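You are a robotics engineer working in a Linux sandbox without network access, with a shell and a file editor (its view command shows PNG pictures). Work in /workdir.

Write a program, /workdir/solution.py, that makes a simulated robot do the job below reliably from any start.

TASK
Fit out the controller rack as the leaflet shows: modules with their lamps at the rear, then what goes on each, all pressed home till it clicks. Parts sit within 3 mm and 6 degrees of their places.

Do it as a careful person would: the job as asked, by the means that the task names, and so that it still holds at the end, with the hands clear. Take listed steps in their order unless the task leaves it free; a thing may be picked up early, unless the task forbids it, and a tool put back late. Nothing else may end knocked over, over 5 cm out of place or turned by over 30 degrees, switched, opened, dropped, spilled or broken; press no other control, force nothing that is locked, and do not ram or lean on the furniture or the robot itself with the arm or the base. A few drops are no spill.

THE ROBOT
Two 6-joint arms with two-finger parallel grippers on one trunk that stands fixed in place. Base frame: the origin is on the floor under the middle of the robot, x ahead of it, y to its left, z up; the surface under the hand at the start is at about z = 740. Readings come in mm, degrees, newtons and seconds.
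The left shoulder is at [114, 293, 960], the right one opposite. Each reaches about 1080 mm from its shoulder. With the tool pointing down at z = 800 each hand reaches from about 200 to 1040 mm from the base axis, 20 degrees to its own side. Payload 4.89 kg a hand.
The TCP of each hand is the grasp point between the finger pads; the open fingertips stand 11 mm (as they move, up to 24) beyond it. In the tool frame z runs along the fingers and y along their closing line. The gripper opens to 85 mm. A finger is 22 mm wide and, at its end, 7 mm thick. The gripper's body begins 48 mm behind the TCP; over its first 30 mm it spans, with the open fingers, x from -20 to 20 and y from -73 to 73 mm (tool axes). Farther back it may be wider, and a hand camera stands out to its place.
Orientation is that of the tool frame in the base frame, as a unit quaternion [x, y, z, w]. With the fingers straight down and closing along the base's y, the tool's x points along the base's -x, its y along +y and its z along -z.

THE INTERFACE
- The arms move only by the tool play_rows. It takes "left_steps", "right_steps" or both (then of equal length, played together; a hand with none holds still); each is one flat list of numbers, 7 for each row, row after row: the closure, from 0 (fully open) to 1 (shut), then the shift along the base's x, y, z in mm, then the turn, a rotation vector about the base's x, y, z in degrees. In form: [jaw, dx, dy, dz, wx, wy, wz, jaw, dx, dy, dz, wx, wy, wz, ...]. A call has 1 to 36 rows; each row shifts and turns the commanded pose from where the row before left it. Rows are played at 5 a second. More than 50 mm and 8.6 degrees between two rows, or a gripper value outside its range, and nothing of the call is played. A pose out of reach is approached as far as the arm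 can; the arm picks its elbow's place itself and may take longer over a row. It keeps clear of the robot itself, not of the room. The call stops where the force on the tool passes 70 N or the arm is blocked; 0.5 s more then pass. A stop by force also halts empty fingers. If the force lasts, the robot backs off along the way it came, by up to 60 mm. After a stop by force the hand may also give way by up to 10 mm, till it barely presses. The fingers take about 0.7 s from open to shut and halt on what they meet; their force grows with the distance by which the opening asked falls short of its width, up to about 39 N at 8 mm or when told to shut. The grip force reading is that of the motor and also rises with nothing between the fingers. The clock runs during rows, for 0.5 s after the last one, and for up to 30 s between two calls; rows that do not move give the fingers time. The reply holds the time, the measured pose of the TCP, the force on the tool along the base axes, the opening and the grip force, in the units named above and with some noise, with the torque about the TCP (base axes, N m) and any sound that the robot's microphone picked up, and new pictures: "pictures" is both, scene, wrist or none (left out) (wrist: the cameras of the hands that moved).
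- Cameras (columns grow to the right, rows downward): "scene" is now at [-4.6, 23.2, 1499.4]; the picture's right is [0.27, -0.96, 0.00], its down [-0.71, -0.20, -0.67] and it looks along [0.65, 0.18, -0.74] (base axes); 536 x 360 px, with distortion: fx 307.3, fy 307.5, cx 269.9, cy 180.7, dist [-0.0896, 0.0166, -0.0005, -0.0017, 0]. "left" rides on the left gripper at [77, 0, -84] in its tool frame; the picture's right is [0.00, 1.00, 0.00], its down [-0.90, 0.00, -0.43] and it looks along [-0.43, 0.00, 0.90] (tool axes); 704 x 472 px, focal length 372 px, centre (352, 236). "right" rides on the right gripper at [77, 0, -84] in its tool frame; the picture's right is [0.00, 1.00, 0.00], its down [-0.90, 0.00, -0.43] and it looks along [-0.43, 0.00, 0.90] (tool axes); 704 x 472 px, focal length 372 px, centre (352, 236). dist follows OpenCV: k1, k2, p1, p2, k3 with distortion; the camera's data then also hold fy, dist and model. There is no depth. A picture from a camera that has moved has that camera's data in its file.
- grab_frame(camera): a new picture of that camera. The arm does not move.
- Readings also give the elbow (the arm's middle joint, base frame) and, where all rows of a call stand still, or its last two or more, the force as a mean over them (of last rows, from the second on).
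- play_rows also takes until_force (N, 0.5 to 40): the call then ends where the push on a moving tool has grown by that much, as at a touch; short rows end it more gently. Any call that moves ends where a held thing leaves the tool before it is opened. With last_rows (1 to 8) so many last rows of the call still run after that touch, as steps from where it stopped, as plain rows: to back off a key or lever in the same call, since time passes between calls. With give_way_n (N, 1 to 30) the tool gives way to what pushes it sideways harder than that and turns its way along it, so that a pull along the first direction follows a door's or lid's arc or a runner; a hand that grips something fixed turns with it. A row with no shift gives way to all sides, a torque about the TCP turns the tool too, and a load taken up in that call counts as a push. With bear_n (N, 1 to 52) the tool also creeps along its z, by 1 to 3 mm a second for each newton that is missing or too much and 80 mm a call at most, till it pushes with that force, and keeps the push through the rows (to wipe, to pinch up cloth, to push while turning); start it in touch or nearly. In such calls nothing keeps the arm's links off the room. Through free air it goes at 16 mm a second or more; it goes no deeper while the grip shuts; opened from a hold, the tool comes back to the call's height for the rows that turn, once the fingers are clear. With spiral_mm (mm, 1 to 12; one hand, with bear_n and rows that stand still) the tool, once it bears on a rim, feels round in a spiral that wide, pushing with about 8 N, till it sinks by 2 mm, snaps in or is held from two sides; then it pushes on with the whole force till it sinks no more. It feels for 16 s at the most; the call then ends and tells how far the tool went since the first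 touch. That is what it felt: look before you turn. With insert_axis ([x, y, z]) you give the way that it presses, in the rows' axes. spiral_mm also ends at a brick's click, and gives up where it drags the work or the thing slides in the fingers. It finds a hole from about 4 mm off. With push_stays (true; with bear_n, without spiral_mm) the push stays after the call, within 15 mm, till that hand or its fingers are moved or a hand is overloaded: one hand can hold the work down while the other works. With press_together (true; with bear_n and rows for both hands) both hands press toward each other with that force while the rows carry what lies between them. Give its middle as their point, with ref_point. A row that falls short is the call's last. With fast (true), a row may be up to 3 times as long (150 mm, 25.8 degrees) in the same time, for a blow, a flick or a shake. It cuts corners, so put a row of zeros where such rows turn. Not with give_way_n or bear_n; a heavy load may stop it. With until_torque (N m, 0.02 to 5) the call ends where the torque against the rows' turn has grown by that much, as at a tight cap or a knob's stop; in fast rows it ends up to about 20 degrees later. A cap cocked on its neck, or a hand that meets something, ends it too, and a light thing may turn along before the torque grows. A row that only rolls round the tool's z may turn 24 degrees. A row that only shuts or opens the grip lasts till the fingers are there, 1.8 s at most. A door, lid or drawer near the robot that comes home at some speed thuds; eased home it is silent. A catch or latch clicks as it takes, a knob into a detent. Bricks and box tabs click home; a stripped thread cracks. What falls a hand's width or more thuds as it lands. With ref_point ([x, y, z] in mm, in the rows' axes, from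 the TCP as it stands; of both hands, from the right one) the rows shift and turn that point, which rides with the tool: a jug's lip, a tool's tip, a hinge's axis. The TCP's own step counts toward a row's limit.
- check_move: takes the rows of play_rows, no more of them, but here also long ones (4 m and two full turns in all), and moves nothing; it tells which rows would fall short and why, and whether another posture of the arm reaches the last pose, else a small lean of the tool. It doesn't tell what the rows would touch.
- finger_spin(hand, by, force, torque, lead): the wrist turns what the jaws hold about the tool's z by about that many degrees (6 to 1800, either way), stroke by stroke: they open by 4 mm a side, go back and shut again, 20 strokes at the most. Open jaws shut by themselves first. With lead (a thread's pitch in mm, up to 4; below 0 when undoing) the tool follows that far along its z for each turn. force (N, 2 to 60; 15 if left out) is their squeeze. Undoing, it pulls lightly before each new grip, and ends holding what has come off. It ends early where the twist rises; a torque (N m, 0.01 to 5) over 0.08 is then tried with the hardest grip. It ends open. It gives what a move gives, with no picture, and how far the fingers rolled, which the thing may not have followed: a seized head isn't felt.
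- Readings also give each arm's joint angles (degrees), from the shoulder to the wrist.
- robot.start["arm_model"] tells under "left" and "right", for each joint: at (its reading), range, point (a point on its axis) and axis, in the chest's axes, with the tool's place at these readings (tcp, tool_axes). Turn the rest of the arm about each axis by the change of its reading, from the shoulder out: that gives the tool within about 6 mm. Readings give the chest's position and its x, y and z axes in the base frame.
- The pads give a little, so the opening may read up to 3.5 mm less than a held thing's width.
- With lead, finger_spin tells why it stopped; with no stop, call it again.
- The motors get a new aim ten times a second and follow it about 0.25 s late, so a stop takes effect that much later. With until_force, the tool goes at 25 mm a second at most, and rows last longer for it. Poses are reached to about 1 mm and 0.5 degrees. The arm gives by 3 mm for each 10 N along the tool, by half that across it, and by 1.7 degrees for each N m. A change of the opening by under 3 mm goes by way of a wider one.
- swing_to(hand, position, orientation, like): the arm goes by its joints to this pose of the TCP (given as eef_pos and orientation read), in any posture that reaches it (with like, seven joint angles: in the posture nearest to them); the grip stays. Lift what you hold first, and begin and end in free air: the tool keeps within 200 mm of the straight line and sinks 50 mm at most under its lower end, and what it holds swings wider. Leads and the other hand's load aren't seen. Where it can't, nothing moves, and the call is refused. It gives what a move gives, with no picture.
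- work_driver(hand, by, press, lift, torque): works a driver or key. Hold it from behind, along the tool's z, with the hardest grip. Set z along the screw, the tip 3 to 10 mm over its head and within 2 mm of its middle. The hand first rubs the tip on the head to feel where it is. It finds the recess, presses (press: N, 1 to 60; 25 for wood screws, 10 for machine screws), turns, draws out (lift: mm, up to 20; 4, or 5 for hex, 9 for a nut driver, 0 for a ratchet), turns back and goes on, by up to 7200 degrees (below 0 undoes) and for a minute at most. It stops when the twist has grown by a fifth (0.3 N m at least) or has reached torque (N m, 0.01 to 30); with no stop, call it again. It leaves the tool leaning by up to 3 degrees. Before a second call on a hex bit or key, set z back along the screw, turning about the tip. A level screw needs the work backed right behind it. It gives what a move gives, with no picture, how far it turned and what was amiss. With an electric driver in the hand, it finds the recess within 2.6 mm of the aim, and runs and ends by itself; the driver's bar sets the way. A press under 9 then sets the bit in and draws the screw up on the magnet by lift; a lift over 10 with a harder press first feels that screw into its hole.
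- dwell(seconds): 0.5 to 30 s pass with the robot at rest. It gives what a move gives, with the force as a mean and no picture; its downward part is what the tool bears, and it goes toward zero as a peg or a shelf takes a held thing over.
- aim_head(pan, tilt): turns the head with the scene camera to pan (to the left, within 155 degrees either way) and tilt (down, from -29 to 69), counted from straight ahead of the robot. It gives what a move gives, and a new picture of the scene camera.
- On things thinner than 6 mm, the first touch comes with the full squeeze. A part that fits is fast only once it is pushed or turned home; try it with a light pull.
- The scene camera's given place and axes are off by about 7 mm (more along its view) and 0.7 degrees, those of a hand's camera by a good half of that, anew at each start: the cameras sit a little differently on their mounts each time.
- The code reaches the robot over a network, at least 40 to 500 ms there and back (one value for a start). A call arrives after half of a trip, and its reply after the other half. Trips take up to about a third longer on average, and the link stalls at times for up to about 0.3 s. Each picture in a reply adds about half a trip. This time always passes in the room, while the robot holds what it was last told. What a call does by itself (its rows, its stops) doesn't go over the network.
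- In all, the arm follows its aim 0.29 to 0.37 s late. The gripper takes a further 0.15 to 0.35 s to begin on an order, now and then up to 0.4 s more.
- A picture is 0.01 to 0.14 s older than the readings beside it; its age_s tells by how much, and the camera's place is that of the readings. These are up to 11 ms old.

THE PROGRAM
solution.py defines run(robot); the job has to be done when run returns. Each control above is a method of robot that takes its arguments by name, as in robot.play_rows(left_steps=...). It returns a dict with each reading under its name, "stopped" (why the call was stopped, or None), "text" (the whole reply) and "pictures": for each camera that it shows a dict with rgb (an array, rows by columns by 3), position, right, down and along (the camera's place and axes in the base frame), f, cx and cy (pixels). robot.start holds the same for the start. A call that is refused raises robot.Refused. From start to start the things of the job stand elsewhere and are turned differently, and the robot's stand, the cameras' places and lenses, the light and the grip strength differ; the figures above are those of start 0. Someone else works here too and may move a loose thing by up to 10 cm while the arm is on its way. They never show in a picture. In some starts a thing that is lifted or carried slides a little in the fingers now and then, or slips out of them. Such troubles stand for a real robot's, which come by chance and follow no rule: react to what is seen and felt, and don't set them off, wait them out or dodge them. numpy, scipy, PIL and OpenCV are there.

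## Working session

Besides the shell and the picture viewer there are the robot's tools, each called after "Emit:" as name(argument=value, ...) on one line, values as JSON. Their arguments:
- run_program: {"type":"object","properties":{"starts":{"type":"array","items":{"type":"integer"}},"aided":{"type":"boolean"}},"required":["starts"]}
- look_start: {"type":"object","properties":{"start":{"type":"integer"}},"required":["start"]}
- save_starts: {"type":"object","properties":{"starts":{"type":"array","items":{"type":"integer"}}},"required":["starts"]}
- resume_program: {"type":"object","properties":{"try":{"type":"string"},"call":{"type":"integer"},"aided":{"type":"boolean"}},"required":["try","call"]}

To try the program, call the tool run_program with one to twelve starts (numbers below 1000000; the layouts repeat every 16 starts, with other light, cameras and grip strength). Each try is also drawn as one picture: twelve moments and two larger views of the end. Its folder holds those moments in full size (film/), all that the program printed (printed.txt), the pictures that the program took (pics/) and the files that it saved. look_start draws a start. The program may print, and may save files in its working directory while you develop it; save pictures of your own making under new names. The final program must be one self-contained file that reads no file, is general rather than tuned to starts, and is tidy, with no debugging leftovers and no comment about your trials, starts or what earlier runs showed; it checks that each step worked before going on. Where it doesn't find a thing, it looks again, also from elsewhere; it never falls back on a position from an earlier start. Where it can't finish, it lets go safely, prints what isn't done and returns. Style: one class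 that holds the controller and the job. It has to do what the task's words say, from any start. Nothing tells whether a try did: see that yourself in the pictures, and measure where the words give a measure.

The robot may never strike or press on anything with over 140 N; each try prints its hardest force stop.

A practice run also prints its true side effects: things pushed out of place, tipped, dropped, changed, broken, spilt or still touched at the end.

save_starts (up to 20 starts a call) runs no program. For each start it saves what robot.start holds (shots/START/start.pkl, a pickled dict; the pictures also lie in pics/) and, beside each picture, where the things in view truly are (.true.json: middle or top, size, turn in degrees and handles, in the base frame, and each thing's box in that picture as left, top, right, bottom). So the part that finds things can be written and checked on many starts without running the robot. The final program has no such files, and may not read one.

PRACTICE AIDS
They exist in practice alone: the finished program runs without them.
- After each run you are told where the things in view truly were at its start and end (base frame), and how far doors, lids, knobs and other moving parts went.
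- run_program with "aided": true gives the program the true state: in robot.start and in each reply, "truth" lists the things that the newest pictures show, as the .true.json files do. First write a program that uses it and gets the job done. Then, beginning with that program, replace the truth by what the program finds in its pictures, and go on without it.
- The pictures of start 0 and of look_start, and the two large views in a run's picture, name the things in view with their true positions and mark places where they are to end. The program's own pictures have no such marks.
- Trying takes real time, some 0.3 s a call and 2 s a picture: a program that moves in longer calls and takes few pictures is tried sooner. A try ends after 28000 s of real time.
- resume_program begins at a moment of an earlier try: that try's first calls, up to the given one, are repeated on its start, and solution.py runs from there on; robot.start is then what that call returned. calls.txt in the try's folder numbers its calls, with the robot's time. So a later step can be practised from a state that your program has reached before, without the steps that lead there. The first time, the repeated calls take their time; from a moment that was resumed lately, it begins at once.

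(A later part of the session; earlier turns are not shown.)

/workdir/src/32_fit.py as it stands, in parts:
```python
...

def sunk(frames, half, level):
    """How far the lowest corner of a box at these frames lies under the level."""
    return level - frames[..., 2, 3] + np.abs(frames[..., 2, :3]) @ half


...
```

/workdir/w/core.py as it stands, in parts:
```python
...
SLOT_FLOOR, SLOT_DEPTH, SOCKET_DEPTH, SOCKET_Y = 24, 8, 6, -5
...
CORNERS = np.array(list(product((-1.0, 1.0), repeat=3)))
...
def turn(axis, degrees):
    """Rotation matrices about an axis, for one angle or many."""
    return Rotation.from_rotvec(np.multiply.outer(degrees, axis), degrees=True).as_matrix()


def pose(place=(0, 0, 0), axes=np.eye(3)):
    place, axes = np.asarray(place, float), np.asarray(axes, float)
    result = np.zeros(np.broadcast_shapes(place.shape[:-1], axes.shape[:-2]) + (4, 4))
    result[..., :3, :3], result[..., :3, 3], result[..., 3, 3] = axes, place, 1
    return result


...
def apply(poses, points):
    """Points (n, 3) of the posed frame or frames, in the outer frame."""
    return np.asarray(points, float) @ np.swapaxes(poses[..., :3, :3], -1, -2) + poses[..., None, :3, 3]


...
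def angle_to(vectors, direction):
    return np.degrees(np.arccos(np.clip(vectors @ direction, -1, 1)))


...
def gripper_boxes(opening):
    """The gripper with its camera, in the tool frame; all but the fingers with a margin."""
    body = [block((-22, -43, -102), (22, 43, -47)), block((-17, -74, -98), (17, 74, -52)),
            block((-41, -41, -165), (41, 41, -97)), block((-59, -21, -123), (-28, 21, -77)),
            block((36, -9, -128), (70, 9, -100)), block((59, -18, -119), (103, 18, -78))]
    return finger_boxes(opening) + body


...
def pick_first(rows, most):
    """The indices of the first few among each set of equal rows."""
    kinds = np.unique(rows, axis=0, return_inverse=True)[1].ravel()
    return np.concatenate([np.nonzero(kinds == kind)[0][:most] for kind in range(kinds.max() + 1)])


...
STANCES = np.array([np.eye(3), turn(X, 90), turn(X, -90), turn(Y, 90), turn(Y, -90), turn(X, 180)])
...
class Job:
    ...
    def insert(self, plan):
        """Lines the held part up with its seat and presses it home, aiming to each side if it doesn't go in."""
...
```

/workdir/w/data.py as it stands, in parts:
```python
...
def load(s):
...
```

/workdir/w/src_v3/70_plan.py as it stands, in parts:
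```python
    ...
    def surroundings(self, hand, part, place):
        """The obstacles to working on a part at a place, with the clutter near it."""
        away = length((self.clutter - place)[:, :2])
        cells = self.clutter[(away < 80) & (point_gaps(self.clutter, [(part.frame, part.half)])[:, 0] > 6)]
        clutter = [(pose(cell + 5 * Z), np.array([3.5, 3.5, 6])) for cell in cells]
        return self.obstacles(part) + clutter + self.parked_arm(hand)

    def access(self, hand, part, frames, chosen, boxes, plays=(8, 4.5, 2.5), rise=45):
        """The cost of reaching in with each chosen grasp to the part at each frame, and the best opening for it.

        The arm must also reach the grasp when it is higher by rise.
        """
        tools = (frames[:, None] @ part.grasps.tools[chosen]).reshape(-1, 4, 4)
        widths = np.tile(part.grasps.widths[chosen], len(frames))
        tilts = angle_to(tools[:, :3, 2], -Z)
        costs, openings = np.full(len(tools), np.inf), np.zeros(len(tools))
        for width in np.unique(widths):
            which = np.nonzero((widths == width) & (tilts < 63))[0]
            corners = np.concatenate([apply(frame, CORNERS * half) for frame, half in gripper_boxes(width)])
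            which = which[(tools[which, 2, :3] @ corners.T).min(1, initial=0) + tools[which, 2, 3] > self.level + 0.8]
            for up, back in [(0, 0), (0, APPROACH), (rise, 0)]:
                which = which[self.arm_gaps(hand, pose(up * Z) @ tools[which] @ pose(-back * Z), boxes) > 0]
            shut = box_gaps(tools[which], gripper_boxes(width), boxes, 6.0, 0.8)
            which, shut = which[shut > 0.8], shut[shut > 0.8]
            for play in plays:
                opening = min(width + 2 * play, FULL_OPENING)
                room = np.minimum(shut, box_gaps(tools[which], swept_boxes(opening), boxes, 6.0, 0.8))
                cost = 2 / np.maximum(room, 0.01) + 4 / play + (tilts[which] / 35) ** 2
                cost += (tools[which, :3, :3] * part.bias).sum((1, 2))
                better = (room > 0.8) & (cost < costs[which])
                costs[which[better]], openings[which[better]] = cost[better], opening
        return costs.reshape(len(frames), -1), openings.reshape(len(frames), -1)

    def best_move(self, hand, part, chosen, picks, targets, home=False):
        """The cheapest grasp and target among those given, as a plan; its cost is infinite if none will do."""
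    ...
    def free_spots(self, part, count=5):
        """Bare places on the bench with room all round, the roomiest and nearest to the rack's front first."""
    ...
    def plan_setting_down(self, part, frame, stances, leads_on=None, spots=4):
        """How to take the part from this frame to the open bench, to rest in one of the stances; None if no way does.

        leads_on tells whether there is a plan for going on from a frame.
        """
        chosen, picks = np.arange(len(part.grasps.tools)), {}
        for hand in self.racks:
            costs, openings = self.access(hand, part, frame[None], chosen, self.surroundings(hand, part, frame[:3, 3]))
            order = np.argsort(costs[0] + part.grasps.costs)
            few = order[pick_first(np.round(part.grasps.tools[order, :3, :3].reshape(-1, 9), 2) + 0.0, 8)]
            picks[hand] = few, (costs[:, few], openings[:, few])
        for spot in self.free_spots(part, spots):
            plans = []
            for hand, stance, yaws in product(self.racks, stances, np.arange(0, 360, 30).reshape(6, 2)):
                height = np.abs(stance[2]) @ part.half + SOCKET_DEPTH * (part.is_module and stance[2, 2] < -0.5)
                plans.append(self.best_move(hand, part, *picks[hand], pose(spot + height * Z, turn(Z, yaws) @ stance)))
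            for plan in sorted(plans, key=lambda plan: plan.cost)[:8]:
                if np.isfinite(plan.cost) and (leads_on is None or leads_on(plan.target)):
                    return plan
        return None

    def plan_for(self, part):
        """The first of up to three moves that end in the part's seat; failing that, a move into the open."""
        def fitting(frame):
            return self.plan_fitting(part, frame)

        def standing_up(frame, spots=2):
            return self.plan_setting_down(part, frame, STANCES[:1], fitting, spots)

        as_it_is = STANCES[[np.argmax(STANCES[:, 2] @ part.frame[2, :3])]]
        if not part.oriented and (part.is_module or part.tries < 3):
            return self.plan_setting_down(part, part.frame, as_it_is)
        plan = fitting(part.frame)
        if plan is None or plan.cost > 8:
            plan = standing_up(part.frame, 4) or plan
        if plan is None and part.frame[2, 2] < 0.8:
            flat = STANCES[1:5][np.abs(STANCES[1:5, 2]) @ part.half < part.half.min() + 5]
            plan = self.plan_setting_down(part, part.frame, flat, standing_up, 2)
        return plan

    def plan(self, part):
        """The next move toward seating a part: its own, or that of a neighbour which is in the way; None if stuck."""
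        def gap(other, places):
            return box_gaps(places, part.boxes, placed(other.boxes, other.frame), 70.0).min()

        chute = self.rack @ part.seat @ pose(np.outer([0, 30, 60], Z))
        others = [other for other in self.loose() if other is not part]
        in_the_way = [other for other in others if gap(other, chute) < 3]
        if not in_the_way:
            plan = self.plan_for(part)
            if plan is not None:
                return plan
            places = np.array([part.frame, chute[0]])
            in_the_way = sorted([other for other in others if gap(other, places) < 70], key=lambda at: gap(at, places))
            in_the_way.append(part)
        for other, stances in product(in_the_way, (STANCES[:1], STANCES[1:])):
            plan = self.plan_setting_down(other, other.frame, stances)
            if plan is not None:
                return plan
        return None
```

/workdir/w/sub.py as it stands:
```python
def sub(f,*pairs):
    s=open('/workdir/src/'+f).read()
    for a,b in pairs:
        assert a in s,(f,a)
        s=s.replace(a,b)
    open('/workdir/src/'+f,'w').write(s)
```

```bash
cd /workdir; python - <<'EOF'
import sys; sys.path.insert(0,'w')
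from sub import sub
sub('32_fit.py',('''def sunk(frames, half, level):''','''def workable(tools, widths, level):
    """Which of the tool poses, shut to these widths, point downward enough and keep the gripper above the level."""
    good = angle_to(tools[:, :3, 2], -Z) < 63
    for width in np.unique(widths):
        which = np.nonzero(good & (widths == width))[0]
        corners = np.concatenate([apply(frame, CORNERS * half) for frame, half in gripper_boxes(width)])
        good[which] = (tools[which, 2, :3] @ corners.T).min(1, initial=0) + tools[which, 2, 3] > level
    return good


def sunk(frames, half, level):'''))
sub('70_plan.py',('''        tilts = angle_to(tools[:, :3, 2], -Z)
''','''        tilts, good = angle_to(tools[:, :3, 2], -Z), workable(tools, widths, self.level + 0.8)
'''),
('''            which = np.nonzero((widths == width) & (tilts < 63))[0]
            corners = np.concatenate([apply(frame, CORNERS * half) for frame, half in gripper_boxes(width)])
            which = which[(tools[which, 2, :3] @ corners.T).min(1, initial=0) + tools[which, 2, 3] > self.level + 0.8]
''','''            which = np.nonzero(good & (widths == width))[0]
'''),
('''        chosen, picks = np.arange(len(part.grasps.tools)), {}
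        for hand in self.racks:
            costs, openings = self.access(hand, part, frame[None], chosen, self.surroundings(hand, part, frame[:3, 3]))
            order = np.argsort(costs[0] + part.grasps.costs)
            few = order[pick_first(np.round(part.grasps.tools[order, :3, :3].reshape(-1, 9), 2) + 0.0, 8)]
            picks[hand] = few, (costs[:, few], openings[:, few])
        for spot in self.free_spots(part, spots):
            plans = []
            for hand, stance, yaws in product(self.racks, stances, np.arange(0, 360, 30).reshape(6, 2)):
                height = np.abs(stance[2]) @ part.half + SOCKET_DEPTH * (part.is_module and stance[2, 2] < -0.5)
                plans.append(self.best_move(hand, part, *picks[hand], pose(spot + height * Z, turn(Z, yaws) @ stance)))
''','''        grasps, choices = part.grasps, []
        for hand, stance in product(self.racks, stances):
            height = np.abs(stance[2]) @ part.half + SOCKET_DEPTH * (part.is_module and stance[2, 2] < -0.5)
            resting = pose(height * Z, stance)
            chosen = np.nonzero(workable(resting @ grasps.tools, grasps.widths, 1.2))[0]
            costs, openings = self.access(hand, part, frame[None], chosen, self.surroundings(hand, part, frame[:3, 3]))
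            order = np.argsort(costs[0] + grasps.costs[chosen])
            few = order[pick_first(np.round(grasps.tools[chosen[order], :3, :3].reshape(-1, 9), 2) + 0.0, 8)]
            choices.append((hand, resting, chosen[few], (costs[:, few], openings[:, few])))
        for spot in self.free_spots(part, spots):
            plans = [self.best_move(hand, part, chosen, picks, pose(spot, turn(Z, yaws)) @ resting)
                     for hand, resting, chosen, picks in choices for yaws in np.arange(0, 360, 30).reshape(6, 2)]
'''),
('''            flat = STANCES[1:5][np.abs(STANCES[1:5, 2]) @ part.half < part.half.min() + 5]
            plan = self.plan_setting_down(part, part.frame, flat, standing_up, 2)
''','''            plan = self.plan_setting_down(part, part.frame, STANCES[1:5], standing_up, 2)
'''),
('(STANCES[:1], STANCES[1:])','(STANCES[:1], STANCES[1:5], STANCES[5:])'))
EOF
./build.sh; cd w; export OMP_NUM_THREADS=1; python t19.py 4:9:5 5:10:5 4:0:5 9:6:1 9:11:2 9:10:3 > /tmp/a.txt & python t19.py 10:11:5 10:2:5 13:1:5 13:5:1 5:0:3 5:7:4 > /tmp/b.txt; wait; cat /tmp/a.txt /tmp/b.txt
```

```text
1742 solution.py
4:9:5 t 12 
    terminal l bench c6.7 w12 ask135 tilt 45/45 up [ 0. -1.  0.] 
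    terminal l bench c6.7 w12 ask45 tilt 45/45 up [0. 0. 1.] 
    terminal l HOME c4.2 w34 ask0 tilt 0/0 up [0. 0. 1.]
5:10:5 t 12 
    memory c l bench c11.3 w22 ask150 tilt 30/60 up [ 0. -1.  0.] 
    memory c l bench c4.4 w22 ask90 tilt 0/0 up [ 0. -1.  0.] 
    memory c l bench c12.2 w22 ask45 tilt 45/45 up [0. 0. 1.] 
    memory c l HOME c3.5 w10 ask0 tilt 0/0 up [0. 0. 1.]
4:0:5 t 5 
    power mo l bench c6.6 w56 ask135 tilt 45/45 up [-1.  0.  0.] 
    power mo l bench c6.6 w56 ask45 tilt 45/45 up [0. 0. 1.] 
    power mo l HOME c3.2 w44 ask0 tilt 0/0 up [0. 0. 1.]
9:6:1 t 8 
    terminal l bench c6.7 w12 ask45 tilt 45/45 up [0. 0. 1.] 
    terminal l HOME c3.4 w12 ask0 tilt 0/0 up [0. 0. 1.]
9:11:2 t 7 
    power co l bench c7.1 w14 ask45 tilt 45/45 up [0. 0. 1.] 
    power co l HOME c3.4 w14 ask0 tilt 0/0 up [0. 0. 1.]
9:10:3 t 5 
    memory c l bench c7.3 w10 ask45 tilt 45/45 up [0. 0. 1.] 
    memory c l HOME c3.5 w10 ask0 tilt 0/0 up [0. 0. 1.]
10:11:5 t 16 
    power co l bench c7.1 w14 ask135 tilt 45/45 up [ 0. -1.  0.] 
    power co l bench c7.1 w14 ask45 tilt 45/45 up [0. 0. 1.] 
    power co l HOME c3.4 w14 ask0 tilt 0/0 up [0. 0. 1.]
10:2:5 t 7 
    input mo l bench c6.7 w22 ask135 tilt 45/45 up [ 0. -1.  0.] 
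    input mo l bench c6.7 w22 ask45 tilt 45/45 up [0. 0. 1.] 
    input mo l HOME c3.4 w56 ask0 tilt 0/0 up [0. 0. 1.]
13:1:5 t 5 
    processo l bench c6.7 w56 ask135 tilt 45/45 up [1. 0. 0.] 
    processo l bench c7.6 w56 ask60 tilt 30/60 up [0. 0. 1.] 
    processo l HOME c3.2 w56 ask0 tilt 0/0 up [0. 0. 1.]
13:5:1 t 1 
    counter  l bench c7.1 w22 ask60 tilt 30/60 up [0. 0. 1.] 
    counter  l HOME c3.6 w56 ask15 tilt 15/15 up [0. 0. 1.]
5:0:3 t 2 
    power mo l bench c6.6 w56 ask45 tilt 45/45 up [0. 0. 1.] 
    power mo l HOME c3.2 w44 ask0 tilt 0/0 up [0. 0. 1.]
5:7:4 t 14 
    terminal l bench c3.9 w22 ask90 tilt 0/0 up [1. 0. 0.] 
    terminal l bench c10.0 w34 ask30 tilt 60/30 up [0. 0. 1.] 
    terminal l HOME c4.2 w34 ask0 tilt 0/0 up [0. 0. 1.]
```

```bash
cd /workdir; for s in 22 27 31 32 35; do echo "=== $s"; python w/tv.py 016_start$s | grep -v "plan .* HOME\|calib\|feel\| rack \|transfer .* \|surveyed t . \[\]\|\['thud\|TRAVEL" | cut -c1-150; done; python - <<'EOF'
import pickle
D=pickle.load(open('/workdir/runs/016_start24/log.pkl','rb'))
for i in range(330,345):
    n,k,r=D['log'][i]; print(i+1,n,r.get('clock'),r.get('left_eef_pos'),r.get('left_grip_width'),[l for l in r['text'].splitlines() if l.startswith('heard')],[t['centre'] for t in r.get('truth',[]) if t['name']=='analogue module'] if r['pictures'] else '')
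EOF
```

```text
=== 22
92.6 c46 p22 surveyed t 24 []
189.5 c89 p33 DROPPING processor [700,-41,909]
193.1 c91 p33 LOST processor [700,-40,932]
207.5 c98 p36 LOST TB [739,36,759]
207.5 c98 p36 surveyed t 10 []
223.7 c102 p38 plan processor left bench cost 6.7 w 56 askew 45 tilt 45/45 target [533,-79,771]
347 c167 p52 DROPPING input [702,-69,881]
353 c170 p52 DROPPING input [574,-75,901]
357.1 c172 p52 LOST input [574,-76,923]
382 c185 p58 plan input right bench cost 9.3 w 56 askew 45 tilt 45/45 target [533,-79,771]
508.7 c252 p72 DROPPING output [712,-138,904]
512.7 c254 p72 LOST output [712,-138,926]
540.1 c267 p78 plan output left bench cost 4.1 w 68 askew 90 tilt 0/0 target [533,-79,751]
592.5 c293 p84 plan output left bench cost 9.1 w 56 askew 60 tilt 30/60 target [533,-79,771]
943.8 c477 p126 DROPPING TB [704,-113,890]
947.6 c479 p126 LOST TB [704,-113,912]
967 c490 p131 plan TB right bench cost 11.1 w 34 askew 60 tilt 30/60 target [533,-79,751]
1093 c555 p145 DROPPING TB [692,-233,884]
1096.6 c557 p145 LOST TB [692,-230,908]
1119.3 c568 p150 plan TB right bench cost 8.2 w 34 askew 45 tilt 47/45 target [533,-79,751]
=== 27
90.8 c45 p22 surveyed t 126 []
315.7 c161 p47 DROPPING output [592,-125,879]
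319.6 c163 p47 LOST output [592,-129,895]
358.3 c182 p56 plan output right bench cost 8.3 w 56 askew 45 tilt 45/45 target [433,-40,770]
486.3 c252 p70 DROPPING analogue [611,-127,879]
489.8 c254 p70 LOST analogue [612,-132,893]
508.1 c265 p75 plan analogue left bench cost 4.1 w 68 askew 90 tilt 0/0 target [433,-40,750]
549.6 c287 p80 plan analogue right bench cost 9 w 56 askew 60 tilt 30/60 target [433,-40,770]
670.3 c353 p94 DROPPING counter [604,29,910]
673.8 c355 p94 LOST counter [605,32,938]
921.1 c496 p129 DROPPING TB [590,-227,891]
924.8 c498 p129 LOST TB [590,-228,912]
942.1 c510 p134 plan TB right bench cost 4.6 w 22 askew 90 tilt 0/0 target [433,-40,745]
1006.5 c535 p139 plan TB right bench cost 10.7 w 34 askew 30 tilt 60/30 target [433,-40,750]
1135.5 c600 p153 ! {} the held thing left the tool; the comman [] [564.3,-25.9,884.7] [-0.3,-1,-0.2] 0.1
1135.5 c600 p153 LOST cart [564,-26,885]
1233.4 c651 p167 DROPPING conn [589,-30,871]
1236.8 c653 p167 LOST conn [579,-30,897]
=== 31
88.5 c45 p22 surveyed t 22 []
185.6 c91 p33 DROPPING processor [711,45,881]
189.4 c93 p33 LOST processor [711,46,894]
200.3 c100 p36 LOST analogue [757,93,779]
272.6 c112 p42 plan processor left bench cost 3.2 w 52 askew 90 tilt 0/0 target [533,10,768]
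327.1 c136 p47 LOST TB [673,86,759]
347.4 c146 p52 plan processor left bench cost 6.8 w 52 askew 45 tilt 45/45 target [533,-6,771]
456.5 c209 p66 DROPPING input [696,-87,878]
460.4 c211 p66 LOST input [696,-88,900]
479.1 c222 p71 plan input right bench cost 8.3 w 56 askew 45 tilt 45/45 target [533,-6,771]
585.8 c278 p83 plan output left bench cost 4.8 w 56 askew 30 tilt 30/30 target [533,-6,771]
686.5 c337 p96 plan analogue left bench cost 8.4 w 56 askew 60 tilt 0/60 target [533,-6,771]
846 c437 p113 PRESS_ON counter True
965.2 c505 p131 plan TB left bench cost 3.9 w 34 askew 90 tilt 0/0 target [533,10,746]
1022 c526 p136 plan TB left bench cost 10 w 34 askew 30 tilt 60/30 target [533,10,751]
1145.8 c586 p150 DROPPING TB [664,-133,883]
1149.3 c588 p150 LOST TB [663,-134,905]
1169.3 c600 p155 plan TB right bench cost 10.7 w 34 askew 30 tilt 60/30 target [533,10,751]
1328.7 c682 p174 plan conn left bench cost 9.1 w 24 askew 60 tilt 30/60 target [533,10,751]
=== 32
105.2 c51 p22 surveyed t 21 []
481.3 c253 p66 plan TB left bench cost 10 w 34 askew 60 tilt 30/60 target [433,-39,751]
494.4 c256 p67 LOST TB [682,416,746]
494.4 c256 p67 confirm False TB none sup 0.93
494.4 c256 p67 pick False w 50.2 gf 0 False
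515.5 c270 p72 plan TB left bench cost 11.5 w 34 askew 30 tilt 60/30 target [433,-39,751]
644.2 c336 p87 DROPPING TB [560,-77,882]
648.3 c338 p87 LOST TB [560,-77,905]
667.8 c349 p92 plan TB left bench cost 3.9 w 22 askew 90 tilt 0/0 target [433,-39,746]
724.6 c376 p97 plan TB right bench cost 10.7 w 34 askew 30 tilt 60/30 target [433,-39,751]
855.5 c445 p107 PRESS_ON TB True
1061.2 c553 p134 DROPPING conn [562,14,843]
1064.8 c555 p134 LOST conn [562,13,868]
1087.6 c566 p139 plan conn left bench cost 9.1 w 24 askew 60 tilt 30/60 target [433,-39,751]
=== 35
95.5 c45 p22 surveyed t 23 []
143.3 c58 p26 DROPPING power [605,80,880]
147.2 c60 p26 LOST power [605,80,896]
204.5 c79 p35 plan power left bench cost 3.8 w 44 askew 105 tilt 22/15 target [433,11,768]
253.8 c102 p40 plan power left bench cost 7 w 44 askew 60 tilt 30/60 target [433,11,771]
371.7 c162 p54 DROPPING processor [636,33,906]
375.8 c164 p54 LOST processor [638,33,921]
399.1 c175 p59 plan processor left bench cost 3.2 w 68 askew 90 tilt 0/0 target [433,11,768]
450.9 c198 p64 plan processor left bench cost 6.7 w 52 askew 45 tilt 45/45 target [433,11,771]
575.8 c262 p78 DROPPING input [609,-28,910]
580.3 c264 p78 LOST input [609,-28,932]
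601.1 c275 p83 plan input left bench cost 8.3 w 56 askew 60 tilt 30/60 target [433,11,771]
872.2 c425 p116 plan TB left bench cost 3.9 w 22 askew 90 tilt 0/0 target [433,11,746]
930.6 c449 p121 plan TB right bench cost 10.7 w 34 askew 30 tilt 60/30 target [433,11,751]
1058.8 c510 p135 DROPPING TB [587,-116,890]
1062.5 c512 p135 LOST TB [587,-116,912]
1198.5 c581 p156 LOST TB [468,251,751]
1198.5 c581 p156 confirm False TB none sup 0.96
1198.5 c581 p156 pick False w 50.5 gf 0.1 False
1298.7 c630 p170 ! {} the held thing left the tool; the comman [] [583.4,46.4,881] [0.2,0.1,0.2] 0
1298.7 c630 p170 LOST cart [583,46,881]
1351.1 c650 p179 plan cart left bench cost 3.2 w 10 askew 0 tilt 0/0 target [433,11,751]
1467.5 c712 p189 PRESS_ON TB True
1484.5 c726 p189 PRESS_ON TB True
1523.9 c743 p195 ! {} the held thing left the tool; the comman [] [584.2,11.9,893] [-0.1,0.8,0.4] 0.4
1523.9 c743 p195 LOST conn [584,12,893]
1564.2 c763 p203 grip False t 0.4 match 0.27 [0,0,0] conn [589,3,875] yaw -90 tilt 0 | err [-0.4,0.2,-0.7] dyaw -0.1 tt 0
1574.8 c768 p203 LOST conn [432,11,859]
331 grab_frame None None None [] [[635.0, 142.0, 782.0]]
332 play_rows 683.8 [635.3, 146.9, 815.1] 55.9 [] 
333 play_rows 689.6 [643.8, -88.9, 924.4] 55.9 [] 
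334 play_rows 691.2 [643.9, -88.9, 924.3] 64.0 ['heard: thud'] 
335 play_rows 693.6 [643.9, -88.9, 924.3] 0.0 [] 
336 play_rows 696.0 [643.9, -88.9, 924.3] 85.6 [] 
337 play_rows 698.1 [626.7, -179.7, 936.1] 85.6 [] 
338 grab_frame None None None [] [[385.0, 202.0, 28.0]]
339 play_rows 701.2 [636.2, -94.8, 958.4] 85.6 [] 
340 grab_frame None None None [] [[385.0, 202.0, 28.0]]
341 play_rows 704.9 [569.9, -35.8, 935.7] 85.6 [] 
342 grab_frame None None None [] [[385.0, 202.0, 28.0]]
343 play_rows 708.9 [509.5, 33.9, 963.4] 85.6 [] 
344 grab_frame None None None [] [[385.0, 202.0, 28.0]]
345 play_rows 711.3 [669.8, 34.6, 960.9] 85.6 [] 
```

```bash
cd /workdir && ls && wc -l src/* && cat build.sh && cat src/10_head.py src/20_geo.py
```

```text
__pycache__
build.sh
pics
runs
shots
solution.py
src
start0
w
   66 src/10_head.py
  180 src/20_geo.py
  115 src/30_see.py
  237 src/32_fit.py
   17 src/38_class.py
  170 src/40_motion.py
  248 src/50_find.py
  175 src/60_look.py
  137 src/70_plan.py
  278 src/80_act.py
  119 src/99_dev.py
 1742 total
#!/bin/bash
cd /workdir
cat src/[1-8]*.py > w/core.py
if [ "$1" = final ]; then cp w/core.py solution.py; else cat w/core.py src/99_dev.py > solution.py; fi
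python -m py_compile solution.py && wc -l solution.py
"""Fits out the controller rack as its leaflet shows.

Lengths are in mm, angles in degrees, forces in N. A pose is a 4 x 4 matrix, in the base frame unless said otherwise.
A part's frame has x across its width, y toward its rear and z up, with the origin in the middle of its body.
"""
from itertools import combinations, permutations, product
from types import SimpleNamespace as Record

import cv2
import numpy as np
from scipy import ndimage
from scipy.optimize import least_squares
from scipy.spatial import cKDTree
from scipy.spatial.transform import Rotation

X, Y, Z = np.eye(3)
DOWN = np.diag([-1.0, 1.0, -1.0])
SIDE = {"left": 1, "right": -1}

# The arm and its gripper.
UPPER_ARM, FOREARM, WRIST_OFFSET, WRIST_LINK, WRIST_TO_TCP = 425, 392, 134, 100, 242
FULL_OPENING, APPROACH, GIVE_PER_NEWTON = 85, 48, 0.55
CAMERA_SLANT = 25.5
CAMERA_PLACE = np.array([77.0, 0.0, -84.5])
CAMERA_AXES = np.array([[0, -0.9025, -0.4307], [1, 0, 0], [0, -0.4307, 0.9025]])

# Colours, each a stretch of (log(red / green), log(blue / green)) with its spread, once the bench top is BENCH_RGB.
BENCH_RGB = np.float32([92, 120, 118])
HUES = {"bench": ((-0.265, -0.03), (-0.235, -0.01), 0.035), "board": ((0.1, -0.24), (0.15, -0.33), 0.05),
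        "grey": ((-0.11, 0.11), (0.03, -0.05), 0.06), "blue": ((-0.35, 0.44), (-1.6, 1.05), 0.12),
        "yellow": ((0.04, -0.65), (0.1, -1.3), 0.1), "orange": ((0.45, -0.55), (0.6, -1.0), 0.1),
        "red": ((0.42, 0.0), (0.95, -0.05), 0.12), "green": ((-0.45, -0.21), (-0.8, -0.38), 0.07),
        "lamp": ((-0.33, -0.48), (-0.55, -0.85), 0.08)}

# The rack's frame lies on the bench under its middle, x along the row of slots, y toward the rear.
SLOTS = (-87.0, -32.2, 11.6, 40.4, 69.2, 98.0)
SLOT_FLOOR, SLOT_DEPTH, SOCKET_DEPTH, SOCKET_Y = 24, 8, 6, -5
PADS, PAD_AREA = np.array([[x, 13, SLOT_FLOOR] for x in SLOTS]), 12 * 22

# The leaflet's list, slot by slot: name, colour and size of the module, then of what goes on it.
LEAFLET = [(("power module", "grey", (44, 56, 62)), ("power connector", "orange", (14, 24, 22))),
           (("processor module", "grey", (52, 56, 62)), ("memory cartridge", "blue", (22, 10, 22))),
           (("input module", "yellow", (22, 56, 62)), ("terminal block", "green", (12, 34, 22))),
           (("output module", "red", (22, 56, 62)), ("terminal block", "green", (12, 34, 22))),
           (("analogue module", "blue", (22, 56, 62)), ("terminal block", "green", (12, 34, 22))),
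           (("counter module", "grey", (22, 56, 62)), ("terminal block", "green", (12, 34, 22)))]
FITTING_ORDER = (2, 3, 4, 5, 1, 0)

BENCH_LEVEL, BOARD_HEIGHT, PART_HEIGHT = 740, 8, 80
LAMP_Y, MOST_TRIES = 22, 12

# Where a part rests on the rim of its seat, it is eased through these offsets: x, y and yaw.
FEELING = np.array([(0, 0, 0), (0, 0, 1), (0, 0, -1), (1.2, 0, 0), (0, 1.2, 0.8), (-1.2, 0, 0), (0, -1.2, -0.8),
                    (0, 0, 2), (0, 0, 0), (0, 0, -2)])

# Views of the rack's pads: mm to the left of its middle, distance, heading, slant.
RACK_VIEWS = [(-110, 290, 0, 0), (0, 230, -75, 26), (0, 230, 0, 38), (0, 190, 0, 13), (0, 230, 75, 26), (110, 290, 0, 0)]
# Views of the bench: mm ahead of the rack and to its left, heading, slant.
PARTS_SIDE = [(-120, 130, 0, 13), (40, 130, 0, 13), (150, 230, -30, 26), (200, 450, 10, 26), (40, 370, 0, 0),
              (30, 560, 40, 26), (-130, 540, 40, 13), (-130, 340, 0, 0)]
OTHER_SIDE = [(0, 0, 0, 50), (0, 0, -90, 38), (-150, -100, 0, 13), (-100, -300, -30, 13), (120, -250, -30, 26),
              (330, 560, 10, 38)]

CORNERS = np.array(list(product((-1.0, 1.0), repeat=3)))
EDGES = np.array([pair for pair in combinations(range(8), 2) if pair[0] ^ pair[1] in (1, 2, 4)])
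QUARTER_TURNS = np.round(Rotation.create_group("O").as_matrix())


def turn(axis, degrees):
    """Rotation matrices about an axis, for one angle or many."""
    return Rotation.from_rotvec(np.multiply.outer(degrees, axis), degrees=True).as_matrix()


def pose(place=(0, 0, 0), axes=np.eye(3)):
    place, axes = np.asarray(place, float), np.asarray(axes, float)
    result = np.zeros(np.broadcast_shapes(place.shape[:-1], axes.shape[:-2]) + (4, 4))
    result[..., :3, :3], result[..., :3, 3], result[..., 3, 3] = axes, place, 1
    return result


def inverse(poses):
    axes = np.swapaxes(poses[..., :3, :3], -1, -2)
    return pose(-(axes @ poses[..., :3, 3:])[..., 0], axes)


def apply(poses, points):
    """Points (n, 3) of the posed frame or frames, in the outer frame."""
    return np.asarray(points, float) @ np.swapaxes(poses[..., :3, :3], -1, -2) + poses[..., None, :3, 3]


def nudged(start, change):
    """The pose shifted by change[:3] and turned about its own origin by the rotation vector change[3:]."""
    change = np.asarray(change, float)
    spin = Rotation.from_rotvec(change[..., 3:].reshape(-1, 3), degrees=True).as_matrix()
    return pose(start[..., :3, 3] + change[..., :3], spin.reshape(change.shape[:-1] + (3, 3)) @ start[..., :3, :3])


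def difference(start, end):
    """The change that nudges start into end."""
    spin = Rotation.from_matrix(end[..., :3, :3] @ np.swapaxes(start[..., :3, :3], -1, -2))
    return np.concatenate([end[..., :3, 3] - start[..., :3, 3], spin.as_rotvec(degrees=True)], -1)


def length(vectors):
    return np.linalg.norm(vectors, axis=-1)


def unit(vectors):
    return vectors / np.maximum(length(vectors), 1e-9)[..., None]


def angle_to(vectors, direction):
    return np.degrees(np.arccos(np.clip(vectors @ direction, -1, 1)))


def wrapped(degrees):
    return (degrees + 180) % 360 - 180


def block(low, high, frame=np.eye(4)):
    """A box as (pose, half sizes), from two opposite corners in the given frame."""
    low, high = np.asarray(low, float), np.asarray(high, float)
    return frame @ pose((low + high) / 2), np.abs(high - low) / 2


def placed(boxes, frame):
    return [(frame @ own, half) for own, half in boxes]


def grown(boxes, margin):
    return [(frame, half + margin) for frame, half in boxes]


def stacked(boxes):
    return np.array([box[0] for box in boxes]), np.array([box[1] for box in boxes])


def point_gaps(points, boxes):
    """Signed distances from points (..., 3) to each of m boxes, as (..., m)."""
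    frames, halves = stacked(boxes)
    into = inverse(frames)[:, :3].reshape(-1, 4)
    out = np.abs(points @ into[:, :3].T + into[:, 3]).reshape(*points.shape[:-1], len(boxes), 3) - halves
    return length(np.maximum(out, 0)) + np.minimum(out.max(-1), 0)


def pair_gaps(first, first_half, second, second_half, enough):
    """The widest gap along any separating axis, for n pairs of boxes; below zero where they overlap."""
    relative = inverse(first) @ second
    axes, offset = relative[:, :3, :3], relative[:, :3, 3]

    def widest(tests, which):
        reach = np.abs(tests) @ first_half[:, None] + np.abs(tests @ axes[which]) @ second_half[which, :, None]
        return (np.abs(tests @ offset[which, :, None]) - reach)[..., 0].max(1)

    own, other = np.broadcast_to(np.eye(3), axes.shape), np.swapaxes(axes, 1, 2)
    gaps = widest(np.concatenate([own, other], 1), slice(None))
    close = np.nonzero((gaps < enough) & (gaps > -15))[0]
    crossed = np.cross(own[close, :, None], other[close, None]).reshape(-1, 9, 3)
    gaps[close] = np.maximum(gaps[close], widest(np.where(length(crossed)[..., None] > 1e-3, unit(crossed), X), close))
    return gaps


def box_gaps(frames, riders, boxes, enough=15.0, hopeless=-np.inf):
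    """For each frame, the least gap (up to enough) between the boxes that ride on it and the standing boxes."""
    gaps = np.full(len(frames), enough)
    for rider, half in riders:
        live = np.nonzero(gaps > hopeless)[0]
        if len(live) and boxes:
            posed = frames[live] @ rider
            middle = posed[:, :3, 3].mean(0)
            reach = length(posed[:, :3, 3] - middle).max() + length(half) + enough
            near = [box for box, gap in zip(boxes, point_gaps(middle, boxes)) if gap < reach] or boxes[:1]
            places, halves = stacked(near)
            which, box = np.nonzero(point_gaps(posed[:, :3, 3], near) < length(half) + enough)
            np.minimum.at(gaps, live[which], pair_gaps(posed[which], half, places[box], halves[box], enough))
    return gaps


def hidden(eye, points, boxes):
    """Which of the points lie behind one of the boxes, seen from eye."""
    if not boxes:
        return np.zeros(len(points), bool)
    frames, halves = stacked(boxes)
    into = inverse(frames)
    start = apply(into, [eye])
    ray = apply(into, points) - start
    ray = np.where(np.abs(ray) < 1e-9, 1e-9, ray)
    one, two = (-halves[:, None] - start) / ray, (halves[:, None] - start) / ray
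    enter, leave = np.minimum(one, two).max(-1), np.maximum(one, two).min(-1)
    return ((enter < leave) & (leave > 0) & (enter < 1)).any(0)


def tip_reach(opening):
    """How far the fingertips stand beyond the TCP; they swing on 57.5 mm links."""
    return np.sqrt(57.5 ** 2 - (opening / 2 - 5.5) ** 2) - 33


def finger_boxes(opening):
    tip, inner = tip_reach(opening), opening / 2
    return [block((-half, side * near, top), (half, side * far, bottom)) for side in (-1, 1)
            for half, near, far, top, bottom in [(11, inner, inner + 7, tip - 38, tip),
                                                 (9, inner + 7, inner + 13.5, tip - 38, tip - 6),
                                                 (18, inner, inner + 21, tip - 50, tip - 35),
                                                 (15, inner + 15, inner + 32, tip - 62, tip - 42),
                                                 (20, inner * 0.55, inner + 15, -60, tip - 50)]]


def gripper_boxes(opening):
    """The gripper with its camera, in the tool frame; all but the fingers with a margin."""
    body = [block((-22, -43, -102), (22, 43, -47)), block((-17, -74, -98), (17, 74, -52)),
            block((-41, -41, -165), (41, 41, -97)), block((-59, -21, -123), (-28, 21, -77)),
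            block((36, -9, -128), (70, 9, -100)), block((59, -18, -119), (103, 18, -78))]
    return finger_boxes(opening) + body


def swept_boxes(opening):
    """The room that the open gripper takes on its last stretch toward a part."""
    return [(pose(-APPROACH / 2 * Z) @ frame, half + APPROACH / 2 * Z) for frame, half in gripper_boxes(opening)]


def pick_first(rows, most):
    """The indices of the first few among each set of equal rows."""
    kinds = np.unique(rows, axis=0, return_inverse=True)[1].ravel()
    return np.concatenate([np.nonzero(kinds == kind)[0][:most] for kind in range(kinds.max() + 1)])


def lean_and_yaw(axes):
    """Splits tool axes into a lean from straight down (a rotation vector) and a yaw."""
    lean = unit(np.cross(-Z, axes[:, 2])) * angle_to(axes[:, 2], -Z)
    flat = Rotation.from_rotvec(lean, degrees=True).as_matrix().T @ axes @ DOWN
    return lean, np.degrees(np.arctan2(flat[1, 0], flat[0, 0]))


def tool_axes(lean, yaw):
    return Rotation.from_rotvec(lean, degrees=True).as_matrix() @ turn(Z, yaw) @ DOWN


# The ways that a box can rest: upright, on each of its four sides, upside down.
STANCES = np.array([np.eye(3), turn(X, 90), turn(X, -90), turn(Y, 90), turn(Y, -90), turn(X, 180)])

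# The fixtures, as boxes in their own frames. The rack: its plate, its body, the rim of its slots and its earth block.
RACK = [block((-135, -65, 0), (135, 65, 4)), block((-115, -40, 0), (115, 40, SLOT_FLOOR)),
        block((-112.5, -31.5, 0), (112.5, 31.5, SLOT_FLOOR + SLOT_DEPTH)), block((-118, -59, 0), (-90, -45, 18))]
BOARD = block((-175, -90, 0), (175, 90, BOARD_HEIGHT))
LEAFLET_SHEET = block((-210, 0, 0), (210, 3, 306), pose(axes=turn(X, -30)))
LEAFLET_STAND = [LEAFLET_SHEET, block((-210, 0, 0), (210, 195, 4))]
```

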